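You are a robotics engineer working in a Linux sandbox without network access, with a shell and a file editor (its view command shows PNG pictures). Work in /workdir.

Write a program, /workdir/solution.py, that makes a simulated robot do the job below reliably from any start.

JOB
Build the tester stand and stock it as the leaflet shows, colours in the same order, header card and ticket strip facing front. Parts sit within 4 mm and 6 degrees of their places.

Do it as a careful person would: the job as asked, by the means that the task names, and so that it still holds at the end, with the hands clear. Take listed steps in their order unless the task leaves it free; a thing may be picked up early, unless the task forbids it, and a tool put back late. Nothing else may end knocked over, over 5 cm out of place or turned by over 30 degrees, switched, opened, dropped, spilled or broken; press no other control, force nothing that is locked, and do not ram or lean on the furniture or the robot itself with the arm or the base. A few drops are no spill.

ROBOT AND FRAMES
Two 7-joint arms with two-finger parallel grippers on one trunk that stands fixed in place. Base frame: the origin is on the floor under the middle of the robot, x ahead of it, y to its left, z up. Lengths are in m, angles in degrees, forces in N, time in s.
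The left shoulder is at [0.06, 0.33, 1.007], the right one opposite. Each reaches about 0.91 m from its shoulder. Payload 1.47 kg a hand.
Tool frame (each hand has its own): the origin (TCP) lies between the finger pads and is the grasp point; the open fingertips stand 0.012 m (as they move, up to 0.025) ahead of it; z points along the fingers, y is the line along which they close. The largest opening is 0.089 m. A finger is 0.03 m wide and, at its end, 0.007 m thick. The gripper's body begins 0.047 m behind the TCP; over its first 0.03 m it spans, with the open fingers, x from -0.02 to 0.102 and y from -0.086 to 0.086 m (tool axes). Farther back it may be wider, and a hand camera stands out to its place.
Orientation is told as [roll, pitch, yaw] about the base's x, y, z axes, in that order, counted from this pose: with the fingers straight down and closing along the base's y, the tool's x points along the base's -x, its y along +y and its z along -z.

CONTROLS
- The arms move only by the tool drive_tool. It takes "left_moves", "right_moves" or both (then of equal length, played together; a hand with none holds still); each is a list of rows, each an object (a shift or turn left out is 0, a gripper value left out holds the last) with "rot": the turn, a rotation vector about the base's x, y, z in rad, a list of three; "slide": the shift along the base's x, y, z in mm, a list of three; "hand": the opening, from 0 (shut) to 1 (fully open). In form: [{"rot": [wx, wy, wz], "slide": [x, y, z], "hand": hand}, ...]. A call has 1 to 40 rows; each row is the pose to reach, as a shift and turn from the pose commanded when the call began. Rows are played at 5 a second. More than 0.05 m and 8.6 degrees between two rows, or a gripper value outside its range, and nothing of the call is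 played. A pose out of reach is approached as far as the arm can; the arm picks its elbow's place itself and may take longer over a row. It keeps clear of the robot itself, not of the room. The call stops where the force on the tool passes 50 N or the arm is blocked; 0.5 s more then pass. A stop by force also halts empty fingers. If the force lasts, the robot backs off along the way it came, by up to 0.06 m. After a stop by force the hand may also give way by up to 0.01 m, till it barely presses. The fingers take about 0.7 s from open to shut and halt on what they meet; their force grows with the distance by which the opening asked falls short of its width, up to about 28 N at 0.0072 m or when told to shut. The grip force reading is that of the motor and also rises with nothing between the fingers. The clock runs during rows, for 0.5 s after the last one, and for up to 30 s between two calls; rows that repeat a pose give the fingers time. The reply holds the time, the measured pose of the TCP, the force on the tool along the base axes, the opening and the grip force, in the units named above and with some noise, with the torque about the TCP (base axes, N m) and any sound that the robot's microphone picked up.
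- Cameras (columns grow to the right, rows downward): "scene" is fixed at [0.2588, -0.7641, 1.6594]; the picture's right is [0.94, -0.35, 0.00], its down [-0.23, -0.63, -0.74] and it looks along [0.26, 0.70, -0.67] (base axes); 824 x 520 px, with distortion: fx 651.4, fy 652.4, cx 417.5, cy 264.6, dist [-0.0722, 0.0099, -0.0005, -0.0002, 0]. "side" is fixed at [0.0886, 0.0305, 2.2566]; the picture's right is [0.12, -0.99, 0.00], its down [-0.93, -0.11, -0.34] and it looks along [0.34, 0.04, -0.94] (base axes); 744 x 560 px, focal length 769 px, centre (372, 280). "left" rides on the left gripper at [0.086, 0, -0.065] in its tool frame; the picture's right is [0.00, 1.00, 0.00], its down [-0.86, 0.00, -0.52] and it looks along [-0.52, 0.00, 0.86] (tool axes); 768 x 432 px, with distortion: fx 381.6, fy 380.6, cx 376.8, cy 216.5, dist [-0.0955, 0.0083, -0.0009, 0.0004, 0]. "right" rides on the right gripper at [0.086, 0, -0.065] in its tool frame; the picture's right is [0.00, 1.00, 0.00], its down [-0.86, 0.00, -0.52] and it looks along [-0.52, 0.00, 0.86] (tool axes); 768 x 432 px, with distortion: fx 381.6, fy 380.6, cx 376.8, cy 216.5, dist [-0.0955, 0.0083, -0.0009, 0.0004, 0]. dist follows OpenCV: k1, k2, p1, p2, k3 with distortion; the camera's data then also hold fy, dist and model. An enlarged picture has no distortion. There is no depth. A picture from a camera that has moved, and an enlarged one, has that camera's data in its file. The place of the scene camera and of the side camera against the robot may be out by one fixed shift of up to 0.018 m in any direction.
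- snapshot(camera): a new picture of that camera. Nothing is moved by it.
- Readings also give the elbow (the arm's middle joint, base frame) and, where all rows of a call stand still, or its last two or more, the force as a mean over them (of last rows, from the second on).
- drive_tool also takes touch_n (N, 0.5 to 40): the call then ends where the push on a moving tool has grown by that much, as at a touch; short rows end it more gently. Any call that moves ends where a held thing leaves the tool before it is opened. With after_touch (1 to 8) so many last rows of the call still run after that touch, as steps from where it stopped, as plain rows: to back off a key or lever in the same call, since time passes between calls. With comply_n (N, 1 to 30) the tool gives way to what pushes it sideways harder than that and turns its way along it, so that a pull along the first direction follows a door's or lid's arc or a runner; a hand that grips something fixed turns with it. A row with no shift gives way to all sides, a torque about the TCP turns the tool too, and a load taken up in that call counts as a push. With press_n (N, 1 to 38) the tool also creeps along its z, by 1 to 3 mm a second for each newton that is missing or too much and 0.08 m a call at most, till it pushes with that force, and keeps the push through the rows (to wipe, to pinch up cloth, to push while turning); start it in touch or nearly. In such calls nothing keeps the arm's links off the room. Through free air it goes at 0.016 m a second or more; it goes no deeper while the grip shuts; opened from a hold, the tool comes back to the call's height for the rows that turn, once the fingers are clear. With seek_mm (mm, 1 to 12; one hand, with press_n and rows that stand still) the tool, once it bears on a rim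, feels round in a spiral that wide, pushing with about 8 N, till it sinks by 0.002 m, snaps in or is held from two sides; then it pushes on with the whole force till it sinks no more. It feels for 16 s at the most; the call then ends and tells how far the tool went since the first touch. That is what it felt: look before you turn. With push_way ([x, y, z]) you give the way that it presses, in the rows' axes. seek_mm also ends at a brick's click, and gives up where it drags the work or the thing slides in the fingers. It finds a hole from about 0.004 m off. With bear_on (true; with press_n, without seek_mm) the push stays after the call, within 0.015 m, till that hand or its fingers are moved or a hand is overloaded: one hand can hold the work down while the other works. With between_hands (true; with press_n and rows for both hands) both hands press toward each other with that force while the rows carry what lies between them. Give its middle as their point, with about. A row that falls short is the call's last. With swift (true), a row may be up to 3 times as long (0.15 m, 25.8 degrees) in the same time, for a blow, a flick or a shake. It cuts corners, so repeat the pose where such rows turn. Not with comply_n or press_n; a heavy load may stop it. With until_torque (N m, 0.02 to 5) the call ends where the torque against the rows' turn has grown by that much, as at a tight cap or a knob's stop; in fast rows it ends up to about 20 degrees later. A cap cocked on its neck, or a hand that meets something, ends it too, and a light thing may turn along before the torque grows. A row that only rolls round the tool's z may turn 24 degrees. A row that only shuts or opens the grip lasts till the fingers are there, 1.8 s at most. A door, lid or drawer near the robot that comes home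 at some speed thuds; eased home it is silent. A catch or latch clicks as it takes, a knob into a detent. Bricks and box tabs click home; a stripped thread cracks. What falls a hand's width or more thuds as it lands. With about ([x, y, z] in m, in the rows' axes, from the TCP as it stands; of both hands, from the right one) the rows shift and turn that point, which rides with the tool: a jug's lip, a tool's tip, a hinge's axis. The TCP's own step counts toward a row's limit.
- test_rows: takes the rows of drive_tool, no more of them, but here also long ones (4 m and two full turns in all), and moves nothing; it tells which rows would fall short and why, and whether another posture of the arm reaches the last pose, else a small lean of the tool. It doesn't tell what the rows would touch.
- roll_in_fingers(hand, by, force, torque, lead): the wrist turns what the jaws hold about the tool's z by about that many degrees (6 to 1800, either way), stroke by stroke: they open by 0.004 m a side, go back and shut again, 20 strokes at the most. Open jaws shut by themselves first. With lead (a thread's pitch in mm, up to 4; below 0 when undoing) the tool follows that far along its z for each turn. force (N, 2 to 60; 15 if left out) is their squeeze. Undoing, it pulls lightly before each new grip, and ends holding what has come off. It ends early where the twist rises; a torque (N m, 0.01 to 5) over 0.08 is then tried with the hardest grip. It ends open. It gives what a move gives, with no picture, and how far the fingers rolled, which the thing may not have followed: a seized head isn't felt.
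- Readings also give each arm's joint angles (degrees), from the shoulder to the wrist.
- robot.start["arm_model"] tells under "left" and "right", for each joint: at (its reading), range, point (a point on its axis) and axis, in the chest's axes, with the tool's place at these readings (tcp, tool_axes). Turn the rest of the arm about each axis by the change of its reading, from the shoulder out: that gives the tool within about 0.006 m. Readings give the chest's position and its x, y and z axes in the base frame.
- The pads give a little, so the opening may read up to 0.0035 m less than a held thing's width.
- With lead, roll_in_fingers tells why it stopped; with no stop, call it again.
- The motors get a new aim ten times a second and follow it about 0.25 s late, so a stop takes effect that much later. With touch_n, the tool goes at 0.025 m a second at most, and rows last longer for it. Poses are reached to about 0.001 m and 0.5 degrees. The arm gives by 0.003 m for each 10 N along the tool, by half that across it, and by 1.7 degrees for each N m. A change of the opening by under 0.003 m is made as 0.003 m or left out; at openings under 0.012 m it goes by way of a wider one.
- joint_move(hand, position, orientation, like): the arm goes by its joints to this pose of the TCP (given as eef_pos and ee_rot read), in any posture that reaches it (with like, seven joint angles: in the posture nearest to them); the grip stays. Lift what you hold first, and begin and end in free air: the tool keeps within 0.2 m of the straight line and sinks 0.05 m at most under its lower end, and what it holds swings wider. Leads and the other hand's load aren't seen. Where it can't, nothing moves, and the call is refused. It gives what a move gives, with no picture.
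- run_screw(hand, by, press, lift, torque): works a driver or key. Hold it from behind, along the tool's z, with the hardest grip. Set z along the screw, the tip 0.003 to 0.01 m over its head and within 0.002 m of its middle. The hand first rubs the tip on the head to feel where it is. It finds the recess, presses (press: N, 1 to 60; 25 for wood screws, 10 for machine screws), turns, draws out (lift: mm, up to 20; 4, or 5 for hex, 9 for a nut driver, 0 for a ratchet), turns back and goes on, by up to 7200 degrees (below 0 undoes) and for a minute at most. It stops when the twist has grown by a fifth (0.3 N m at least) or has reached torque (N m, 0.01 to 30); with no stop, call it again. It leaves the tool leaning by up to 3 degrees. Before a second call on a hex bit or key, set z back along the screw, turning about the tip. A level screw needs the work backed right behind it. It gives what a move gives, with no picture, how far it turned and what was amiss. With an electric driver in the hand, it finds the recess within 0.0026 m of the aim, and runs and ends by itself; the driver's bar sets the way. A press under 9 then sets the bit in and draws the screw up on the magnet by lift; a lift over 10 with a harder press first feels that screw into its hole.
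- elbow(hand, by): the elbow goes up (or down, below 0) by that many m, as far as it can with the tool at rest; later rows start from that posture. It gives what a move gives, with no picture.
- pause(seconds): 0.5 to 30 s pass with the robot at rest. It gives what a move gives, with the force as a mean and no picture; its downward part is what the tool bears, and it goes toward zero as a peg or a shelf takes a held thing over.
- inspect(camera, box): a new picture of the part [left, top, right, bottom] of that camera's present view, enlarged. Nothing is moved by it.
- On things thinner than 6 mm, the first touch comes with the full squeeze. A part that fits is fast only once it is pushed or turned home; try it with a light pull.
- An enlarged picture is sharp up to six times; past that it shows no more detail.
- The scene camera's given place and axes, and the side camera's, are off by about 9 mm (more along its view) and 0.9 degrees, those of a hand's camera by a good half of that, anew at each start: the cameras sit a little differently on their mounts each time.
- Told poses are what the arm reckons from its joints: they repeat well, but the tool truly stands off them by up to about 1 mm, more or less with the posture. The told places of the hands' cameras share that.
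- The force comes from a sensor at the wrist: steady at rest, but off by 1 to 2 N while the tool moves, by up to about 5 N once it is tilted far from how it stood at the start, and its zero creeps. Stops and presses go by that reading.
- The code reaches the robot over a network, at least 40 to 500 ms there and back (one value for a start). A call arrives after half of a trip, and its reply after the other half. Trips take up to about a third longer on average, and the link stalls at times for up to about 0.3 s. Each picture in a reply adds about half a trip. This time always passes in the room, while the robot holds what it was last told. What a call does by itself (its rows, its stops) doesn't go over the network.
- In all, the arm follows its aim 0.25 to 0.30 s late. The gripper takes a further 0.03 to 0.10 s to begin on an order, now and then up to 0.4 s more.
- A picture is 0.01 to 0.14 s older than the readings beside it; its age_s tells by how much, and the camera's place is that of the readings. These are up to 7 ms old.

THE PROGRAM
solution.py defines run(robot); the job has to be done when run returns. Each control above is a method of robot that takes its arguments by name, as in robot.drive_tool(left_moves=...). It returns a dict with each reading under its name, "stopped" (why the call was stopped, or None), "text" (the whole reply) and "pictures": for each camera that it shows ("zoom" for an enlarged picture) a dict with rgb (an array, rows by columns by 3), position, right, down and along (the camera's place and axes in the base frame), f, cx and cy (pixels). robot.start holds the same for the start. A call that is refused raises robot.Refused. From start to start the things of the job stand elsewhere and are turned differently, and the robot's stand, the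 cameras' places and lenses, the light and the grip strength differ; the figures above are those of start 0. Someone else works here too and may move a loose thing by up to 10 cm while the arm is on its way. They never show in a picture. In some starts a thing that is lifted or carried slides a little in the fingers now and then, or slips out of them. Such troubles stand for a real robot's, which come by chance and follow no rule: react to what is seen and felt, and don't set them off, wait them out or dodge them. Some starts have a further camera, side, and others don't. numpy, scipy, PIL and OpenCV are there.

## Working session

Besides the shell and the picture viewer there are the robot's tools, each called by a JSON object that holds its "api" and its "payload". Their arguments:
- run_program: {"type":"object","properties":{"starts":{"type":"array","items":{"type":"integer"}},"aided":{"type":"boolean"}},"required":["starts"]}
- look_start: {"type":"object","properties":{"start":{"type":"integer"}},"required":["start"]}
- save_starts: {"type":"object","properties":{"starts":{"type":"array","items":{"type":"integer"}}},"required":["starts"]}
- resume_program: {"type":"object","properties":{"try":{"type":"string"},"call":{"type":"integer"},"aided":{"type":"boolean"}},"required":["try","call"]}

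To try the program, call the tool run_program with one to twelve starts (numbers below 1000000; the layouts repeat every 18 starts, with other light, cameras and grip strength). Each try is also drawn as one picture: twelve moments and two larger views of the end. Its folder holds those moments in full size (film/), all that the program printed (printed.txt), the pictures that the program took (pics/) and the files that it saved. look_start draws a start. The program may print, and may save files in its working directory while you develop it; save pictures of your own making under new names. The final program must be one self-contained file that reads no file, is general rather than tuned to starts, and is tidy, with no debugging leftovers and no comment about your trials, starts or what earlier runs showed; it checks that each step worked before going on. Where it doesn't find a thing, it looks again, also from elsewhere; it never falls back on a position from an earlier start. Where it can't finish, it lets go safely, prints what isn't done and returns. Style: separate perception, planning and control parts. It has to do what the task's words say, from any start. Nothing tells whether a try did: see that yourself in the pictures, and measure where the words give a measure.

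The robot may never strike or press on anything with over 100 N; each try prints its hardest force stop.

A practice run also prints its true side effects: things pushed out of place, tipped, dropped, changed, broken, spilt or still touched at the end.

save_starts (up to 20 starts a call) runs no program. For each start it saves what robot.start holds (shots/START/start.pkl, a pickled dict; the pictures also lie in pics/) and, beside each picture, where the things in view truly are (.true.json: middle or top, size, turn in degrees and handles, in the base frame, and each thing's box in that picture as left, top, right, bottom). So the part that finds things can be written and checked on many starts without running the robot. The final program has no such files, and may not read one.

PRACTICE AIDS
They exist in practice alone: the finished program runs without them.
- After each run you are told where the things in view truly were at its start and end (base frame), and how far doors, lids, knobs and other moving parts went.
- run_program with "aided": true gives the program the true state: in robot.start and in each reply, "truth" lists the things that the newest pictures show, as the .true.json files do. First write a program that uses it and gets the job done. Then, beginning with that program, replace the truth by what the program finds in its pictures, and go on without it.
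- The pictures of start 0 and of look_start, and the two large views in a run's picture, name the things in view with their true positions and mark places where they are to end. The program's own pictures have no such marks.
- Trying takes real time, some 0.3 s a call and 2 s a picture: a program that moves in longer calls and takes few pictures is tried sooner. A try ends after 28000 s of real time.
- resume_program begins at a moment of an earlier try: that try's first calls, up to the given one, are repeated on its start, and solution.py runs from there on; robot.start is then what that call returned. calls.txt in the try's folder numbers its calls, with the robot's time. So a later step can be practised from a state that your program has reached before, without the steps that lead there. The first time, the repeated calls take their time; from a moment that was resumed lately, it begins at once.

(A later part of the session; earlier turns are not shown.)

View /workdir/view/a.png

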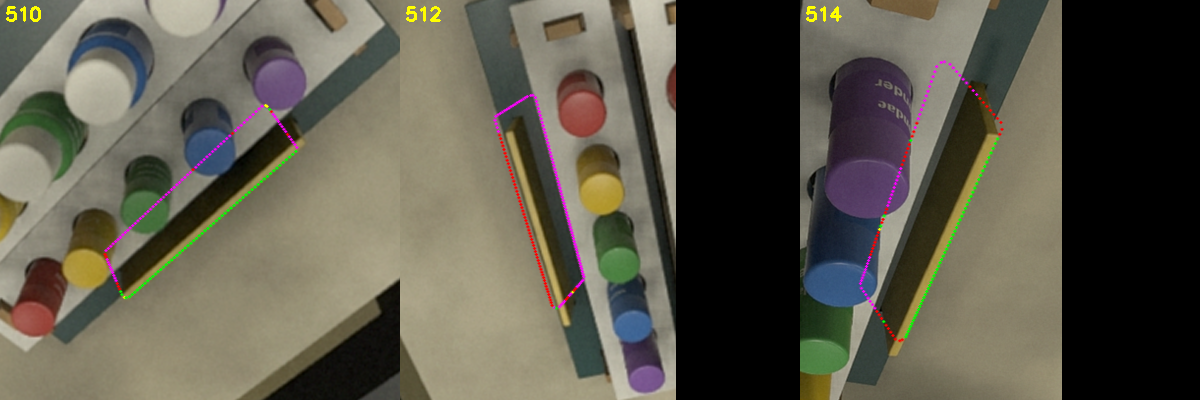

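```bash
cd /workdir && wc -l src/*.py && cat src/45_routes.py && cat t56.py
```

```text
    16 src/00_head.py
    89 src/10_geometry.py
   217 src/20_shapes.py
   253 src/25_parts.py
   251 src/30_vision.py
   163 src/35_search.py
    27 src/37_leaflet.py
   115 src/38_scene.py
   213 src/39_measure.py
    89 src/40_planning.py
   305 src/45_routes.py
   167 src/50_control.py
    59 src/55_moving.py
   220 src/58_looking.py
   341 src/60_job.py
  2525 total
def within_reach(shoulder, pose, limit=FULL_STRETCH - 6):
    """The pose, drawn level toward the shoulder as far as the arm needs."""
    inward = unit((shoulder - pose[:3, 3]) * (1, 1, 0))
    for _ in range(80):
        if stretch(shoulder, pose) <= limit:
            break
        pose = shift(*3 * inward) @ pose
    return pose


def strain(shoulder, *poses):
    """0 where the arm is at ease in all these poses, more near its limits, infinite beyond them."""
    stretched = max(stretch(shoulder, pose) for pose in poses)
    wound = max(abs(winding(shoulder, pose)) for pose in poses)
    folded = min(np.linalg.norm((pose[:3, 3] - 247 * pose[:3, 2] - shoulder)[:2]) for pose in poses)
    if stretched > FULL_STRETCH or wound > FULL_WINDING or folded < 140:
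        return np.inf
    return max(0.0, stretched - EASY_STRETCH) / 10 + max(0.0, wound - 145) / 10


def clearance(load, pose, obstacles, table, enough=MARGIN):
    """The least gap of the load (bodies given in the tool's frame) when the tool is at this pose."""
    bodies = [body.at(pose @ body.pose) for body in load]
    return min(min(body.gap_to(obstacles, enough), body.corners()[:, 2].min() - table) for body in bodies)


def hand_at(opening):
    return Body("hand", gripper_shape(round(opening)), np.eye(4))


def route(arm, goal, load, obstacles, table):
    """Waypoints to the goal: a straight line if that is free, else up, across and down. Far moves
    pass above the height of the stock, in case some of it has been moved."""
    def gap(start, end, wound, floor=table):
        poses, wound = path(arm.shoulder, start, end, wound, 20.0)
        return min(clearance(load, pose, obstacles, floor) for pose in poses), wound

    floor = table + (CRUISE - MARGIN) * (np.linalg.norm((goal - arm.aim)[:2, 3]) > 50)
    ends = [clearance(load, pose, obstacles, table) for pose in (arm.aim, goal)]
    if gap(arm.aim, goal, arm.winding(), floor)[0] >= MARGIN:
        return [goal]
    for height in np.arange(min(arm.aim[2, 3], goal[2, 3]) + 15, 1150, 15):
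        up, down = (within_reach(arm.shoulder, shift(z=max(0, height - pose[2, 3])) @ pose) for pose in (arm.aim, goal))
        crossing, wound = gap(up, down, path(arm.shoulder, arm.aim, up, arm.winding(), 20.0)[1], floor)
        if (crossing >= MARGIN and gap(arm.aim, up, arm.winding())[0] >= min(ends[0] - 4, 4)
                and gap(down, goal, wound)[0] >= min(ends[1] - 1, 4)):
            return [up, down, goal]
    return None


def vantages(scene, arm, target, lean, away):
    """The poses from which the arm's camera can look at the target, in their order round it."""
    poses = [vantage(arm.shoulder, target, yaw, lean, away) for yaw in range(0, 360, 15)]
    poses = [pose for pose in poses if strain(arm.shoulder, pose) < 1
             and clearance([hand_at(FULL_OPENING)], pose, scene.obstacles(), scene.table, 40) >= 40]
    return sorted(poses, key=lambda pose: winding(arm.shoulder, pose))


@dataclass
class Grasp:
    """Which arm takes a part how; pose is the part's, among those that look alike, and
    approach is the tool's pose in the part's frame while the fingers are still open."""

    arm: object
    pose: np.ndarray
    grip: Grip
    approach: np.ndarray
    opening: float = 0.0


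def approaches(pose, grip):
    """The hold itself and, for a plate that leans, the hold set upright: shutting the fingers then rights the plate."""
    lean = np.degrees(np.arcsin(np.clip((pose @ grip.hold)[2, 1], -1, 1)))
    if grip.width > 8 or abs(lean) < 3:
        return [grip.hold]
    return [grip.hold, grip.hold @ shift(z=PAD_MIDDLE) @ turn(X, np.clip(lean, -10, 10)) @ shift(z=-PAD_MIDDLE)]


def roomiest(scene, part, options):
    """Of these (cost, grasp), the one that is best when the room for the fingers counts too."""
    best, best_cost, obstacles = None, np.inf, scene.obstacles(part)
    for cost, grasp in sorted(options, key=lambda option: option[0]):
        if cost >= best_cost:
            break
        deepest, width = grasp.pose @ grasp.approach, grasp.grip.width
        tool = raised(deepest, grasp.grip.slack)
        for spare in (14, 8) if clearance([hand_at(width)], tool, obstacles, -np.inf, 1) > 0.3 else ():
            opening = min(width + spare, FULL_OPENING)
            hand = [hand_at(opening)]
            below = clearance([hand_at(width + spare / 2)], tool, [], scene.table, 1)
            gap = min(clearance(hand, raised(tool, up), obstacles, -np.inf, 8) for up in (0, 20, 45))
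            total = cost + (8 - gap) / 2 + (14 - spare) / 4 - clearance(hand, deepest, obstacles, scene.table, 0)
            if min(gap, below) > 0.3 and total < best_cost:
                best, best_cost = replace(grasp, opening=opening), total
    return best


def placing_cost(scene, part, grip, arm):
    """A grip's cost, with that of reaching the stand with it and of the stand's being in the hand's way."""
    if lean_of(grip.hold) > MOST_LEAN:
        return grip.cost
    tool = scene.release_of(part) @ grip.hold
    room = clearance([hand_at(grip.width + 4)], tool, scene.stand(), scene.table, 1)
    return grip.cost + strain(arm.shoulder, tool) + max(0.0, 1 - room)


def nudge_after(misses):
    """How far to aim aside, along and across a part that has caught on its guides: on a widening spiral."""
    step = misses % 12
    return 0.42 * np.sqrt(step) * np.array([np.cos(0.74 + 2.4 * step), np.sin(0.74 + 2.4 * step)])


def release_spare(scene, arm):
    """How much wider the fingers open to let go, given the room beside them."""
    return 8 if clearance([hand_at(arm.opening + 8)], arm.pose, scene.stand(), scene.table, 1) > 0 else 4


def on_top_edge(scene, part, arm, lean):
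    """The pose in which the shut fingertips meet the top edge of a plate that leans back by so much in its slot.
    The hand keeps to the front, clear of the shelf."""
    tips = scene.place_of(part) @ shift(0, lean - 4, part.shape.sizes[2]) @ turn(X, 9)
    poses = [tips @ tool_pose((0, 0, fingertip_reach(0)), yaw) for yaw in (0, 180)]
    return min(poses, key=lambda pose: strain(arm.shoulder, pose))


def choose_grasp(scene, part, arms):
    """The grasp that suits both where the part is and where it goes; None if there is none."""
    options = []
    for grip, arm in itertools.product([*part.grips, *part.rescues], arms):
        poses = [part.pose @ turn(Z, angle) for angle in part.turns]
        poses = [pose for pose in poses if lean_of(pose @ grip.hold) < MOST_LEAN]
        cost = placing_cost(scene, part, grip, arm) if poses else np.inf
        for pose in poses:
            for rank, approach in enumerate(approaches(pose, grip)):
                tool = pose @ approach
                effort = rank + strain(arm.shoulder, tool, raised(tool, STRAIGHT_IN)) + (lean_of(tool) / 20) ** 2 / 2
                effort += abs(winding(arm.shoulder, tool) - winding(arm.shoulder, scene.release_of(part) @ grip.hold)) / 300
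                options.append((cost + effort + abs(pose[1, 3] - arm.shoulder[1]) / 200, Grasp(arm, pose, grip, approach)))
    return roomiest(scene, part, options)


def choose_stroke(scene, part, way, arms):
    """The arm, its pose and the stroke with which shut fingertips, on top of a fallen part, draw it along this way
    or the first of it; None if they have no room. A round part rolls across its length, at half their pace."""
    length = part.shape.sizes.max() * part.pose[:3, part.shape.sizes.argmax()]
    rolls = part.shape.barrels and abs(unit(way) @ unit(length)) < 0.5
    stroke = 2 * min(np.linalg.norm(way), 12) * unit(way) if rolls else way
    heading, options = np.degrees(np.arctan2(way[1], way[0])), []
    for aside, yaw, arm in itertools.product((0, -0.2, 0.2, -0.35, 0.35), (0, 180, 90, 270), arms):
        tips = part.middle() + aside * length + part.shape.sizes.min() / 2 * Z - rolls * stroke / 4
        start = tool_pose(tips + fingertip_reach(0) * Z, heading + yaw)
        poses = [raised(start, up) for up in (20, 45)] + [shift(*share * stroke) @ start for share in np.linspace(0, 1, 5)]
        room = min(clearance([hand_at(0)], pose, scene.obstacles(part), -np.inf, 6) for pose in poses)
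        cost = strain(arm.shoulder, *poses) + 5 * abs(aside) + (yaw % 180) / 45 - room / 2
        if room > 1 and cost < np.inf:
            options.append((cost + abs(tips[1] - arm.shoulder[1]) / 200, (arm, start, stroke)))
    return min(options, key=lambda option: option[0])[1] if options else None


def choose_nudge(scene, part, arms):
    """The first stroke that draws a fallen part, along and across its length, to the nearest place where it can be
    gripped; None if there is none."""
    along = unit(part.pose[:3, part.shape.sizes.argmax()] * (1, 1, 0))

    def overlap(way):
        return -part.at(shift(*way + 3 * Z) @ part.pose).gap_to(scene.obstacles(part), 0)

    shifts = itertools.product((0, 15, -15, 30, -30, 55, -55, 90, -90), (0, 7, -7, 14, -14, 28, -28, 50, -50))
    for a, b in sorted(shifts, key=lambda pair: abs(pair[0]) + 2 * abs(pair[1]))[1:]:
        legs = [leg for leg in (a * along, b * np.cross(Z, along)) if leg.any()]
        for first in legs:
            ways = [*np.linspace(0, first, 7), *np.linspace(first, sum(legs), 6)]
            plan = max(map(overlap, ways)) < overlap(ways[0]) + 1 and choose_stroke(scene, part, first, arms)
            if plan and choose_grasp(scene, replace(part, pose=shift(*sum(legs)) @ part.pose), arms):
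                return plan
    return None


def choose_meeting(scene, giver, taker):
    """How the taker can grip what the giver holds from a side at right angles to the giver's: the part's pose
    in the giver's hand (among those that look alike), its pose in the air and the grip. None if it can't."""
    part, options = giver.held, []
    beside = [(380, scene.plinth.pose[1, 3] + giver.sign * y, scene.table + z)
              for y, z in ((230, 170), (-230, 170), (0, 290))]
    for grip in part.grips:
        cost = placing_cost(scene, part, grip, taker)
        for angle in part.turns:
            in_hand = giver.in_hand @ turn(Z, angle)
            giving, taking = in_hand[2, :3], grip.hold[:3, 2]
            if abs(giving @ taking) > 0.4:
                continue
            up, across = -unit(giving + taking), giver.sign * unit(taking - giving)
            held_out = frame(np.array([np.cross(across, up), across, up])) @ shift(*-part.shape.middle)
            for (rank, place), heading in itertools.product(enumerate(beside), (0, 25, -25)):
                pose = flat(*place, heading) @ held_out
                effort = (strain(giver.shoulder, pose @ inverse(in_hand))
                          + strain(taker.shoulder, pose @ grip.hold, pose @ grip.hold @ STAND_OFF))
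                options.append((cost + effort + rank / 2 + abs(heading) / 25, in_hand, pose, grip))
    for cost, in_hand, pose, grip in sorted(options, key=lambda option: option[0]):
        if cost == np.inf:
            break
        giving = hand_at(min(giver.opening + 14, FULL_OPENING)).at(pose @ inverse(in_hand))
        taking = [hand_at(min(grip.width + 20, FULL_OPENING)).at(pose @ grip.hold @ back) for back in (np.eye(4), STAND_OFF)]
        if (min(hand.gap_to([giving], 6) for hand in taking) >= 6
                and clearance([giving, *taking, part.at(pose)], np.eye(4), scene.obstacles(part), scene.table, 30) >= 30):
            return in_hand, pose, grip
    return None


def choose_post(scene, watcher, part, place, tool):
    """A pose from which the free hand's camera sees a part at this place, with the other hand at this pose.
    It should show the part's foot, from another side than the other camera, and a plate's face."""
    low = part.shape.wires[part.shape.wires[:, 2] < 15]
    points, target = carry(place, low[::max(1, len(low) // 60)]), place[:3, 3]
    blockers = scene.obstacles(part) + [hand_at(20).at(tool)]
    sight = unit(target - carry(tool, CAMERA_PLACE))

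    def merit(post):
        eye = carry(post, CAMERA_PLACE)
        view = unit(target - eye)
        centred = view @ (post @ turn(Y, -SIGHT_ANGLE))[:3, 2] > np.cos(np.radians(15))
        apart = watcher.sign * (post[1, 3] - target[1]) > 170 and post[0, 3] > 220
        if not centred or not apart or clearance([hand_at(FULL_OPENING)], post, blockers, scene.table, 50) < 50:
            return -np.inf
        facing = min(abs(view @ tool[:3, 1]), 0.4) if part.shape.stands_on_edge else 0.0
        return (unhidden(eye, points, blockers).mean() * (1 + 3 * facing) + np.linalg.norm(np.cross(view, sight))
                - 0.1 * strain(watcher.shoulder, post) + 0.15 * (post is watcher.aim))

    posts = [vantage(watcher.shoulder, target, -watcher.sign * yaw, lean, away)
             for yaw, lean, away in itertools.product(range(60, 141, 10), (45, 55, 65), (370, 430))]
    return max([watcher.aim] + posts, key=merit)


def choose_spot(scene, arm):
    """The tool's pose that puts its part on the nearest free spot of the table, on the side of it that is
    away from the hand; None if there is none."""
    part, along_fingers = arm.held, arm.in_hand[2, :3]
    foot = np.eye(3)[np.abs(along_fingers).argmax()]
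    foot = part.pose[:3, :3] @ (np.sign(foot @ along_fingers) * foot)
    resting = frame(Rotation.align_vectors(-Z, foot)[0].as_matrix() @ part.pose[:3, :3])
    height = scene.table - part.at(resting).corners()[:, 2].min()
    load = [hand_at(min(arm.opening + 14, FULL_OPENING)), part.at(arm.in_hand)]
    places = sorted(itertools.product(range(290, 640, 35), range(-480, 481, 40)),
                    key=lambda place: np.linalg.norm(place - part.pose[:2, 3]))
    for (x, y), angle in itertools.product(places, (0, 45, -45, 90, -90)):
        tool = flat(x, y, height, angle) @ resting @ inverse(arm.in_hand)
        if strain(arm.shoulder, tool) < 1 and clearance(load, tool, scene.obstacles(part), -np.inf, 40) >= 40:
            return tool
    return None


def choose_site(scene):
    """Where to build: in front of the gap between the trays, facing the robot, in reach of both arms."""
    middle = np.mean([scene.fixtures[name].pose[1, 3] for name in ("parts tray", "stock tray")])
    wish = np.array([430, np.clip(middle, -60, 90)])
    sites = [flat(x, y, scene.table, -90) for x in (430, 400) for y in range(-60, 91, 10)]

    def merit(site):
        room = scene.plinth.at(site).gap_to(scene.obstacles(scene.plinth), 50)
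        return room - 0.1 * np.linalg.norm(site[:2, 3] - wish)

    return max(sites, key=merit)


def slide_poses(start, goal, sweep):
    """Upright poses a short row apart from start to goal, turning by sweep on the way."""
    count = int(max(1, np.ceil(distance(start, goal) / 12), np.ceil(abs(sweep) / 4)))
    return [flat(*(start[:3, 3] + share * (goal[:3, 3] - start[:3, 3])), yaw_of(start) + share * sweep)
            for share in np.arange(1, count + 1) / count]


def plinth_holds():
    """Pinches between the riser's recess and the plinth's back or front: (hold, width, cost)."""
    for (y, width, cost), x, yaw in itertools.product(((54.9, 30.4, 0), (-32.9, 74.2, 3)), (0, -35, 35, -68, 68), (0, 180)):
        if cost == 0 or abs(x) < 40:
            yield tool_pose((x, y, 13 + fingertip_reach(width)), yaw), width, cost + abs(x) / 50


def choose_drag(scene, site, arms):
    """The arm, hold, width and plinth poses that slide the plinth to the site, turning it at a free spot."""
    start, obstacles = scene.plinth.pose, scene.obstacles(scene.plinth)
    now = scene.plinth.gap_to(obstacles, 10)
    spots_to_turn = [site] + [flat(x, start[1, 3] + aside, scene.table, 0)
                              for x in (430, 390, 350) for aside in (0, -40, 40, -80, 80)]
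    shortest = wrap(yaw_of(site) - yaw_of(start))
    sweeps = shortest, shortest - np.copysign(360, shortest)
    best, best_cost = None, np.inf
    for (rank, spot), sweep in itertools.product(enumerate(spots_to_turn), sweeps):
        if rank / 5 + abs(sweep) / 90 >= best_cost:
            continue
        before, after = flat(*spot[:3, 3], yaw_of(start)), flat(*spot[:3, 3], yaw_of(site))
        poses = slide_poses(start, before, 0) + slide_poses(before, after, sweep) + slide_poses(after, site, 0)
        gaps = [scene.plinth.at(pose).gap_to(obstacles, 12) for pose in poses[::2]]
        if min(gaps) < min(now - 1, 3):
            continue
        for arm, (hold, width, cost) in itertools.product(arms, plinth_holds()):
            tools = [pose @ hold for pose in [start] + poses[::3] + [site]]
            wound = np.degrees(np.unwrap(np.radians([winding(arm.shoulder, tool) for tool in tools])))
            cost += rank / 5 + abs(sweep) / 90 + (12 - min(gaps)) / 3 + strain(arm.shoulder, *tools)
            if cost < best_cost and np.abs(wound).max() < FULL_WINDING:
                if min(clearance([hand_at(width + 14)], tool, obstacles, scene.table, 6) for tool in tools) >= 6:
                    best, best_cost = (arm, hold, width, poses), cost
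    return best


from t53 import *
import re
cases=[(31,125,596,'blue balm')]
for f in sorted(glob.glob('runs/02[245]_start*/log.txt')):
    t=open(f).read()
    for m in re.finditer(r'\[(\d+)\] GAVE UP (.*)',t):
        if '[%s] !! TROUBLE no hand can get'%m[1] in t: cases.append((int(f[5:8]),int(f.split('start')[1].split('/')[0]),int(m[1]),m[2]))
ims=[];labs=[]
for run,st,n,name in cases:
    M=meta(run,st); sc=scene_at([r for r in M if r['n']>n][0]); p=sc.named(name)
    ns=[r['n'] for r in M if r['n']<=n and 'k' in r][-3:]; V=[view_at(run,st,k,M) for k in ns]
    for tr in ('stock tray','parts tray'):
        if np.linalg.norm(sc.fixtures[tr].middle()-p.middle())<260: refit_tray(sc,sc.fixtures[tr],V)
    t=time.time(); g=choose_grasp(sc,p,arms); t1=time.time()-t
    plan=None if g else choose_nudge(sc,p,arms)
    print(run,st,name,p.middle().round(),'tilt %.0f'%tilt_of(p.pose),'grasp' if g else plan and (plan[0].side,plan[2].round()),'%.1f %.1f'%(t1,time.time()-t-t1),flush=True)
    if not g:
        v=max(V,key=lambda v:v.within(v.project(p.corners())).mean()); im=overlay(v,[p],s=1,gain=1.4)
        if plan: a,b=v.project(np.array([p.middle(),p.middle()+plan[2]])); cv2.arrowedLine(im,tuple(a.astype(int)),tuple(b.astype(int)),(255,255,255),2)
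        c=np.clip(v.project(p.middle()[None])[0],(150,130),(618,302)).astype(int); ims.append(im[c[1]-130:c[1]+130,c[0]-150:c[0]+150]); labs.append('%d/%d'%(run,st))
montage(ims,'view/a.png',5,1.0,labs)
```

```bash
cd /workdir && cat src/60_job.py
```

```text
# ======================================================================================
# The job
# ======================================================================================

ATTEMPTS = 6
TRAY_REACH = 690.0


class Job:
    def __init__(self, robot):
        self.rig, self.scene = Rig(robot), Scene()
        self.mover = Mover(self.rig, self.scene)
        self.lookout = Lookout(self.rig, self.scene, self.mover)
        self.tray_home = None

    # ---- the plinth and the tray ----

    def plan_drag(self, site, arms):
        plan = choose_drag(self.scene, site, arms)
        if plan is None:
            raise Trouble("there is no way to slide the plinth")
        return plan

    def reach_plinth(self, site):
        """Bring a hand to just over the plinth; returns the plan for sliding it to the site."""
        plinth = self.scene.plinth
        arm, hold, width, _ = self.plan_drag(site, self.rig.arms)
        self.mover.park(self.rig.other(arm))
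        self.mover.travel(arm, within_reach(arm.shoulder, shift(z=70) @ plinth.pose @ hold), width + 14)
        self.expect(arm, plinth)
        arm, hold, width, poses = self.plan_drag(site, [arm])
        self.mover.travel(arm, shift(z=25) @ plinth.pose @ hold, width + 14)
        return arm, hold, width, poses

    def feel_level(self):
        """Touch the floor of the plinth's recess. That gives the table's height, on which the cameras' calibration rests."""
        plinth = self.scene.plinth
        arm, hold, _, _ = self.reach_plinth(choose_site(self.scene))
        aimed_at, above = plinth.pose, arm.aim
        touched = arm.feel_to(shift(z=-20) @ plinth.pose @ hold, force=3, step=1.0)
        level = arm.pose[2, 3] - fingertip_reach(arm.opening) - 12
        arm.move(above, within_reach(arm.shoulder, shift(z=45) @ above))
        self.expect(arm, plinth)
        if not touched or distance(aimed_at, plinth.pose) > 5:
            raise Trouble("the plinth was not felt")
        self.lookout.calibrate_at(level)

    def bring_plinth(self):
        """Slide the plinth to where both hands can work on it, its front toward the robot."""
        scene, plinth = self.scene, self.scene.plinth
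        site, level = choose_site(scene), scene.table
        if distance(plinth.pose, site) < 15 and angle_between(plinth.pose, site) < 4:
            return
        arm, hold, width, poses = self.reach_plinth(site)
        if arm.feel_to(plinth.pose @ hold, step=3) and distance(arm.pose, plinth.pose @ hold) > 3:
            raise Trouble("the hand met something at the plinth")
        self.expect(arm, plinth, hard_to_see=True)
        arm.take(plinth, hold, width)
        try:
            stopped = arm.play([pose @ inverse(arm.in_hand) for pose in poses + poses[-1:]])
        finally:
            plinth.pose = flat(*plinth.pose[:2, 3], level, yaw_of(plinth.pose))
            arm.let_go(14)
        arm.move(shift(z=60) @ arm.aim)
        if stopped or refit_stand(scene, [arm.look()], (8, 4, 2, 1))["plinth"] < 0.6:
            raise Trouble("the plinth did not come along")

    def draw_tray(self):
        """Bring the parts tray nearer if its last row is out of reach."""
        self.tray_home = self.scene.fixtures["parts tray"].pose if self.tray_home is None else self.tray_home
        excess = np.linalg.norm((carry(self.tray_home, (0, 163, 0)) - self.rig.left.shoulder)[:2]) - TRAY_REACH
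        if excess > 0:
            self.slide_tray(shift(-max(excess, 20)) @ self.tray_home)

    def return_tray(self):
        self.slide_tray(self.tray_home)

    def slide_tray(self, goal):
        """Pinch the parts tray's front rim and slide the tray."""
        scene, arm = self.scene, self.rig.left
        tray = scene.fixtures["parts tray"]
        if distance(tray.pose, goal) < 5:
            return
        cargo = {part: inverse(tray.pose) @ part.pose for part in scene.loose()
                 if np.abs(carry(inverse(tray.pose), part.middle())[:2] - (0, 43)).max() < 137}
        hold = tool_pose((0, PARTS_TRAY_FRONT, 7 + fingertip_reach(3)), 0)
        self.mover.make_room(arm, tray.pose[:3, 3])
        self.mover.travel(arm, shift(z=40) @ tray.pose @ hold, 24)
        if arm.feel_to(tray.pose @ hold):
            raise Trouble("the tray's rim was missed")
        arm.grip(13)
        arm.take(tray, hold, 3)
        try:
            start, way = arm.aim, goal[:3, 3] - tray.pose[:3, 3]
            shares = (1 - np.cos(np.linspace(0, np.pi, 8 + int(np.linalg.norm(way) / 4)))) / 2
            arm.play([shift(*share * way) @ start for share in shares])
        finally:
            arm.let_go(20)
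            tray.pose = flat(*tray.pose[:2, 3], scene.table, yaw_of(tray.pose))
            for part, in_tray in cargo.items():
                part.pose = tray.pose @ in_tray
        arm.move(shift(z=40) @ arm.aim)
        if distance(tray.pose, goal) > 8:
            raise Trouble("the tray did not come along")

    # ---- the parts ----

    def expect(self, arm, body, hard_to_see=False):
        if not confirm(self.scene, body, [arm.look()], GLIMPSED if hard_to_see or not stands_up(body) else STILL_THERE):
            raise Trouble(f"the {body.name} is not where it was")

    def post_watcher(self, arm, part, in_hand):
        """Put the free hand where it sees the part go in."""
        watcher, place = self.rig.other(arm), shift(z=part.entry + 4) @ self.scene.release_of(part)
        post = choose_post(self.scene, watcher, part, place, place @ inverse(in_hand))
        if post is not watcher.aim:
            self.mover.travel(watcher, post, FULL_OPENING)

    def clasp(self, arm, part, grip):
        arm.take(part, grip.hold, grip.width)
        part.pose = arm.pose @ squared_up(arm.in_hand, grip.hold, PAD_MIDDLE)
        arm.note_hold(part)

    def pick(self, part):
        """Take a part from wherever it stands or lies; returns the arm that holds it."""
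        if part.printed:
            self.lookout.read_print(part)
        grasp = choose_grasp(self.scene, part, self.rig.arms)
        if grasp is None:
            raise Trouble(f"no hand can get at the {part.name}")
        arm, part.pose, grip = grasp.arm, grasp.pose, grasp.grip
        above = part.top() + 35 - carry(part.pose @ grasp.approach, fingertip_reach(grip.width) * Z)[2]
        self.mover.make_room(arm, part.middle())
        self.mover.travel(arm, within_reach(arm.shoulder, raised(part.pose @ grasp.approach, above)), grasp.opening)
        if arm.sign * (part.middle() - self.scene.plinth.middle())[1] > 100 and lean_of(grip.hold) < MOST_LEAN:
            self.post_watcher(arm, part, inverse(grip.hold))
        self.expect(arm, part)
        tool = part.pose @ grasp.approach
        self.mover.travel(arm, within_reach(arm.shoulder, raised(tool, above - 18)))
        met = arm.feel_to(raised(tool, min(above - 18, STRAIGHT_IN)), raised(tool, 12))
        if met or (arm.feel_to(tool, step=3) and distance(arm.pose, tool) > grip.slack + 1):
            raise Trouble(f"the hand met something at the {part.name}")
        self.expect(arm, part)
        self.clasp(arm, part, grip)
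        part.stood = part.pose if stands_up(part) else part.stood
        arm.move(raised(arm.aim, LIFT), step=6)
        return arm

    def hand_over(self, giver):
        """Pass a part to the other hand, which takes it at right angles to the first; returns that arm."""
        part, taker = giver.held, self.rig.other(giver)
        meeting = choose_meeting(self.scene, giver, taker)
        if meeting is None:
            raise Trouble(f"the {part.name} cannot be passed to the other hand")
        giver.in_hand, pose, grip = meeting
        opening = min(grip.width + 20, FULL_OPENING)
        self.mover.park(taker, pose[1, 3])
        self.mover.travel(giver, pose @ inverse(giver.in_hand))
        self.mover.travel(taker, part.pose @ grip.hold @ STAND_OFF, opening)
        self.lookout.gauge_in_air(giver, part)
        taker.move(part.pose @ grip.hold @ STAND_OFF)
        try:
            if taker.feel_to(part.pose @ grip.hold):
                raise Trouble(f"the hand met something at the {part.name}")
            self.clasp(taker, part, grip)
            giver.let_go(14)
        finally:
            free = giver if taker.held else taker
            free.grip(max(opening, free.opening))
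            free.move(free.aim @ STAND_OFF, step=10)
        return taker

    def regrip(self, arm):
        """Pass a part that had fallen from hand to hand till one holds it by its top; returns that arm."""
        while lean_of(inverse(arm.in_hand)) > MOST_LEAN:
            arm = self.hand_over(arm)
        return arm

    def tool_for(self, arm, height, nudge=(0, 0)):
        """The tool's pose that holds its part this high over where it is to be let go."""
        return shift(z=height) @ self.scene.release_of(arm.held) @ shift(*nudge) @ inverse(arm.in_hand)

    def line_up(self, arm, part, nudge):
        """Bring the part just over its guides, coming in anew while the joints stop too far off."""
        for attempt in range(5):
            goal = self.tool_for(arm, part.entry + 1.2, nudge)
            arm.move(*[shift(z=2) @ goal @ turn(Z, (-1) ** attempt)] * (attempt > 0), goal, step=3)
            if np.abs(misfit(part, self.scene.release_of(part) @ shift(*nudge))[:, :2]).max() < 0.45 + 0.05 * attempt:
                return

    def insert(self, arm, part):
        """Carry the part over the stand and lower it into its guides."""
        scene, ready = self.scene, part.entry + 3
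        above = max(body.top() for body in scene.stand()) - scene.release_of(part)[2, 3]
        if self.rig.other(arm).sign * (self.rig.other(arm).aim - scene.release_of(part))[1, 3] < 170:
            self.mover.make_room(arm, scene.release_of(part)[:3, 3])
        self.mover.travel(arm, self.tool_for(arm, above + 25))
        self.post_watcher(arm, part, arm.in_hand)
        self.lookout.gauge(arm, part, thorough=True)
        arm.move(self.tool_for(arm, above + 10))
        blocked = arm.feel_to(self.tool_for(arm, ready))
        for attempt in range(6):
            if blocked:
                arm.move(shift(z=max(3, ready - misfit(part, scene.release_of(part))[:, 2].min())) @ arm.aim, step=4)
            self.lookout.gauge(arm, part, thorough=blocked and attempt % 2 == 0)
            if blocked and arm.feel_to(self.tool_for(arm, ready)):
                continue
            nudge = nudge_after(part.misses)
            self.line_up(arm, part, nudge)
            arm.feel_to(self.tool_for(arm, 0.2, nudge), step=1.5)
            blocked = np.abs(misfit(part, scene.release_of(part))).max() > np.clip(part.entry / 3, 2.5, 4)
            if not blocked:
                return
            part.misses += 1
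        raise Trouble(f"the {part.name} did not go in")

    def right_up(self, part):
        """See whether a plate leans in its slot, and draw it upright by its top edge under a light push."""
        scene, arm = self.scene, min(self.rig.arms, key=lambda arm: distance(arm.aim, part.pose))
        self.mover.make_room(arm, part.middle())
        for _ in range(ATTEMPTS):
            self.mover.travel(arm, raised(on_top_edge(scene, part, arm, -11), 25), 0)
            lean = lean_in_slot(scene, part, arm.look())
            if lean is None or abs(lean) > 1.5 * FULL_LEAN:
                raise Trouble(f"the {part.name} is not seen in its slot")
            if abs(lean) < 0.4 * FULL_LEAN:
                part.pose = scene.place_of(part)
                return
            start, way = on_top_edge(scene, part, arm, lean), -np.sign(lean) * FULL_LEAN * scene.place_of(part)[:3, 1]
            arm.move(raised(start, 20))
            if arm.feel_to(raised(start, 8)) or not arm.feel_to(raised(start, -5), force=3, step=1.0):
                raise Trouble(f"the top of the {part.name} was not felt")
            arm.play([shift(*share * way) @ arm.aim for share in np.clip(np.linspace(-0.3, 1.2, 16), 0, 1)], press_n=3)
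            arm.move(raised(arm.aim, 20), step=6)
        raise Trouble(f"the {part.name} does not stay upright")

    def seat(self, arm, part):
        self.insert(arm, part)
        arm.let_go(release_spare(self.scene, arm))
        part.pose = self.scene.place_of(part)
        arm.move(raised(arm.aim, part.top() + 20 - carry(arm.aim, fingertip_reach(arm.opening) * Z)[2]), step=8)
        self.lookout.check_seat(arm, part)

    def install(self, part):
        """Get a part into its place, from whatever state it is in."""
        scene, arm = self.scene, self.rig.holder()
        if part.pose is None:
            raise Trouble(f"the {part.name} was not found")
        if arm is not None or not scene.is_home(part):
            self.seat(self.regrip(arm or self.pick(part)), part)
        if not scene.is_home(part):
            raise Trouble(f"the {part.name} does not sit in its place")
        if part.tips:
            self.right_up(part)
        scene.built.append(part)

    def set_down(self, arm):
        """Stand what the hand holds on a free spot of the table."""
        tool = choose_spot(self.scene, arm)
        if tool is None:
            raise Trouble(f"there is no room to put down the {arm.held.name}")
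        self.mover.make_room(arm, tool[:3, 3])
        self.mover.travel(arm, shift(z=35) @ tool)
        arm.feel_to(shift(z=-6) @ tool, force=3, step=2)
        arm.let_go(14)
        self.mover.withdraw(arm)

    # ---- the whole ----

    def persist(self, step, subject=None):
        """Do a step; after trouble, get clear, look again at what it deals with and try anew."""
        for attempt in range(ATTEMPTS):
            try:
                if attempt:
                    self.recover(subject, attempt)
                return step()
            except (Trouble, ValueError) as trouble:
                print(f"Trouble: {trouble}.")
        raise Trouble(f"{ATTEMPTS} attempts in a row have failed")

    def recover(self, subject, attempt):
        if self.scene.plinth.pose is None:
            return
        for arm in self.rig.arms:
            if arm.held is not None and arm.held not in self.scene.parts:
                arm.let_go(14)
        self.mover.get_clear()
        holder = self.rig.holder()
        if subject is not None and holder is None:
            self.lookout.find_again(subject)
        elif subject is not None:
            self.lookout.find_again(self.scene.plinth)
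            if attempt % 2 == 0 and holder.held_width > 8:
                self.set_down(holder)

    def mend(self):
        """Look the finished stand over, look closer at whatever seems amiss or may have tipped, and put that right."""
        scene = self.scene
        faults = self.persist(self.lookout.faults, scene.plinth)
        for part in [part for part in scene.parts if part in faults or part.tips]:
            scene.built.remove(part)
            if part in faults:
                self.persist(lambda: self.lookout.find_again(part))
            self.persist(lambda: self.install(part), part)

    def build(self):
        self.persist(self.lookout.survey)
        self.persist(self.feel_level, self.scene.plinth)
        self.persist(self.bring_plinth, self.scene.plinth)
        for part in self.scene.parts:
            self.persist(lambda: self.install(part), part)
            if part.name == "riser":
                self.persist(self.draw_tray)
        self.mend()

    def wind_up(self):
        """Leave nothing in the hands, the tray where it stood and the hands clear."""
        steps = [lambda: self.set_down(self.rig.holder())] * (self.rig.holder() is not None)
        steps += [self.return_tray] * (self.tray_home is not None)
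        steps += [self.mover.get_clear] * (self.scene.plinth.pose is not None)
        for step in steps:
            try:
                self.persist(step)
            except Trouble as trouble:
                print(f"Not tidied up: {trouble}.")

    def undone(self):
        if not self.scene.parts:
            return ["the whole stand"]
        return [part.name for part in self.scene.parts if part not in self.scene.built]


def run(robot):
    job = Job(robot)
    try:
        job.build()
    except Trouble as trouble:
        print(f"Stopping: {trouble}.")
    finally:
        job.wind_up()
    print("Not done: " + ", ".join(job.undone()) + "." if job.undone() else "The stand is built and stocked.")
```

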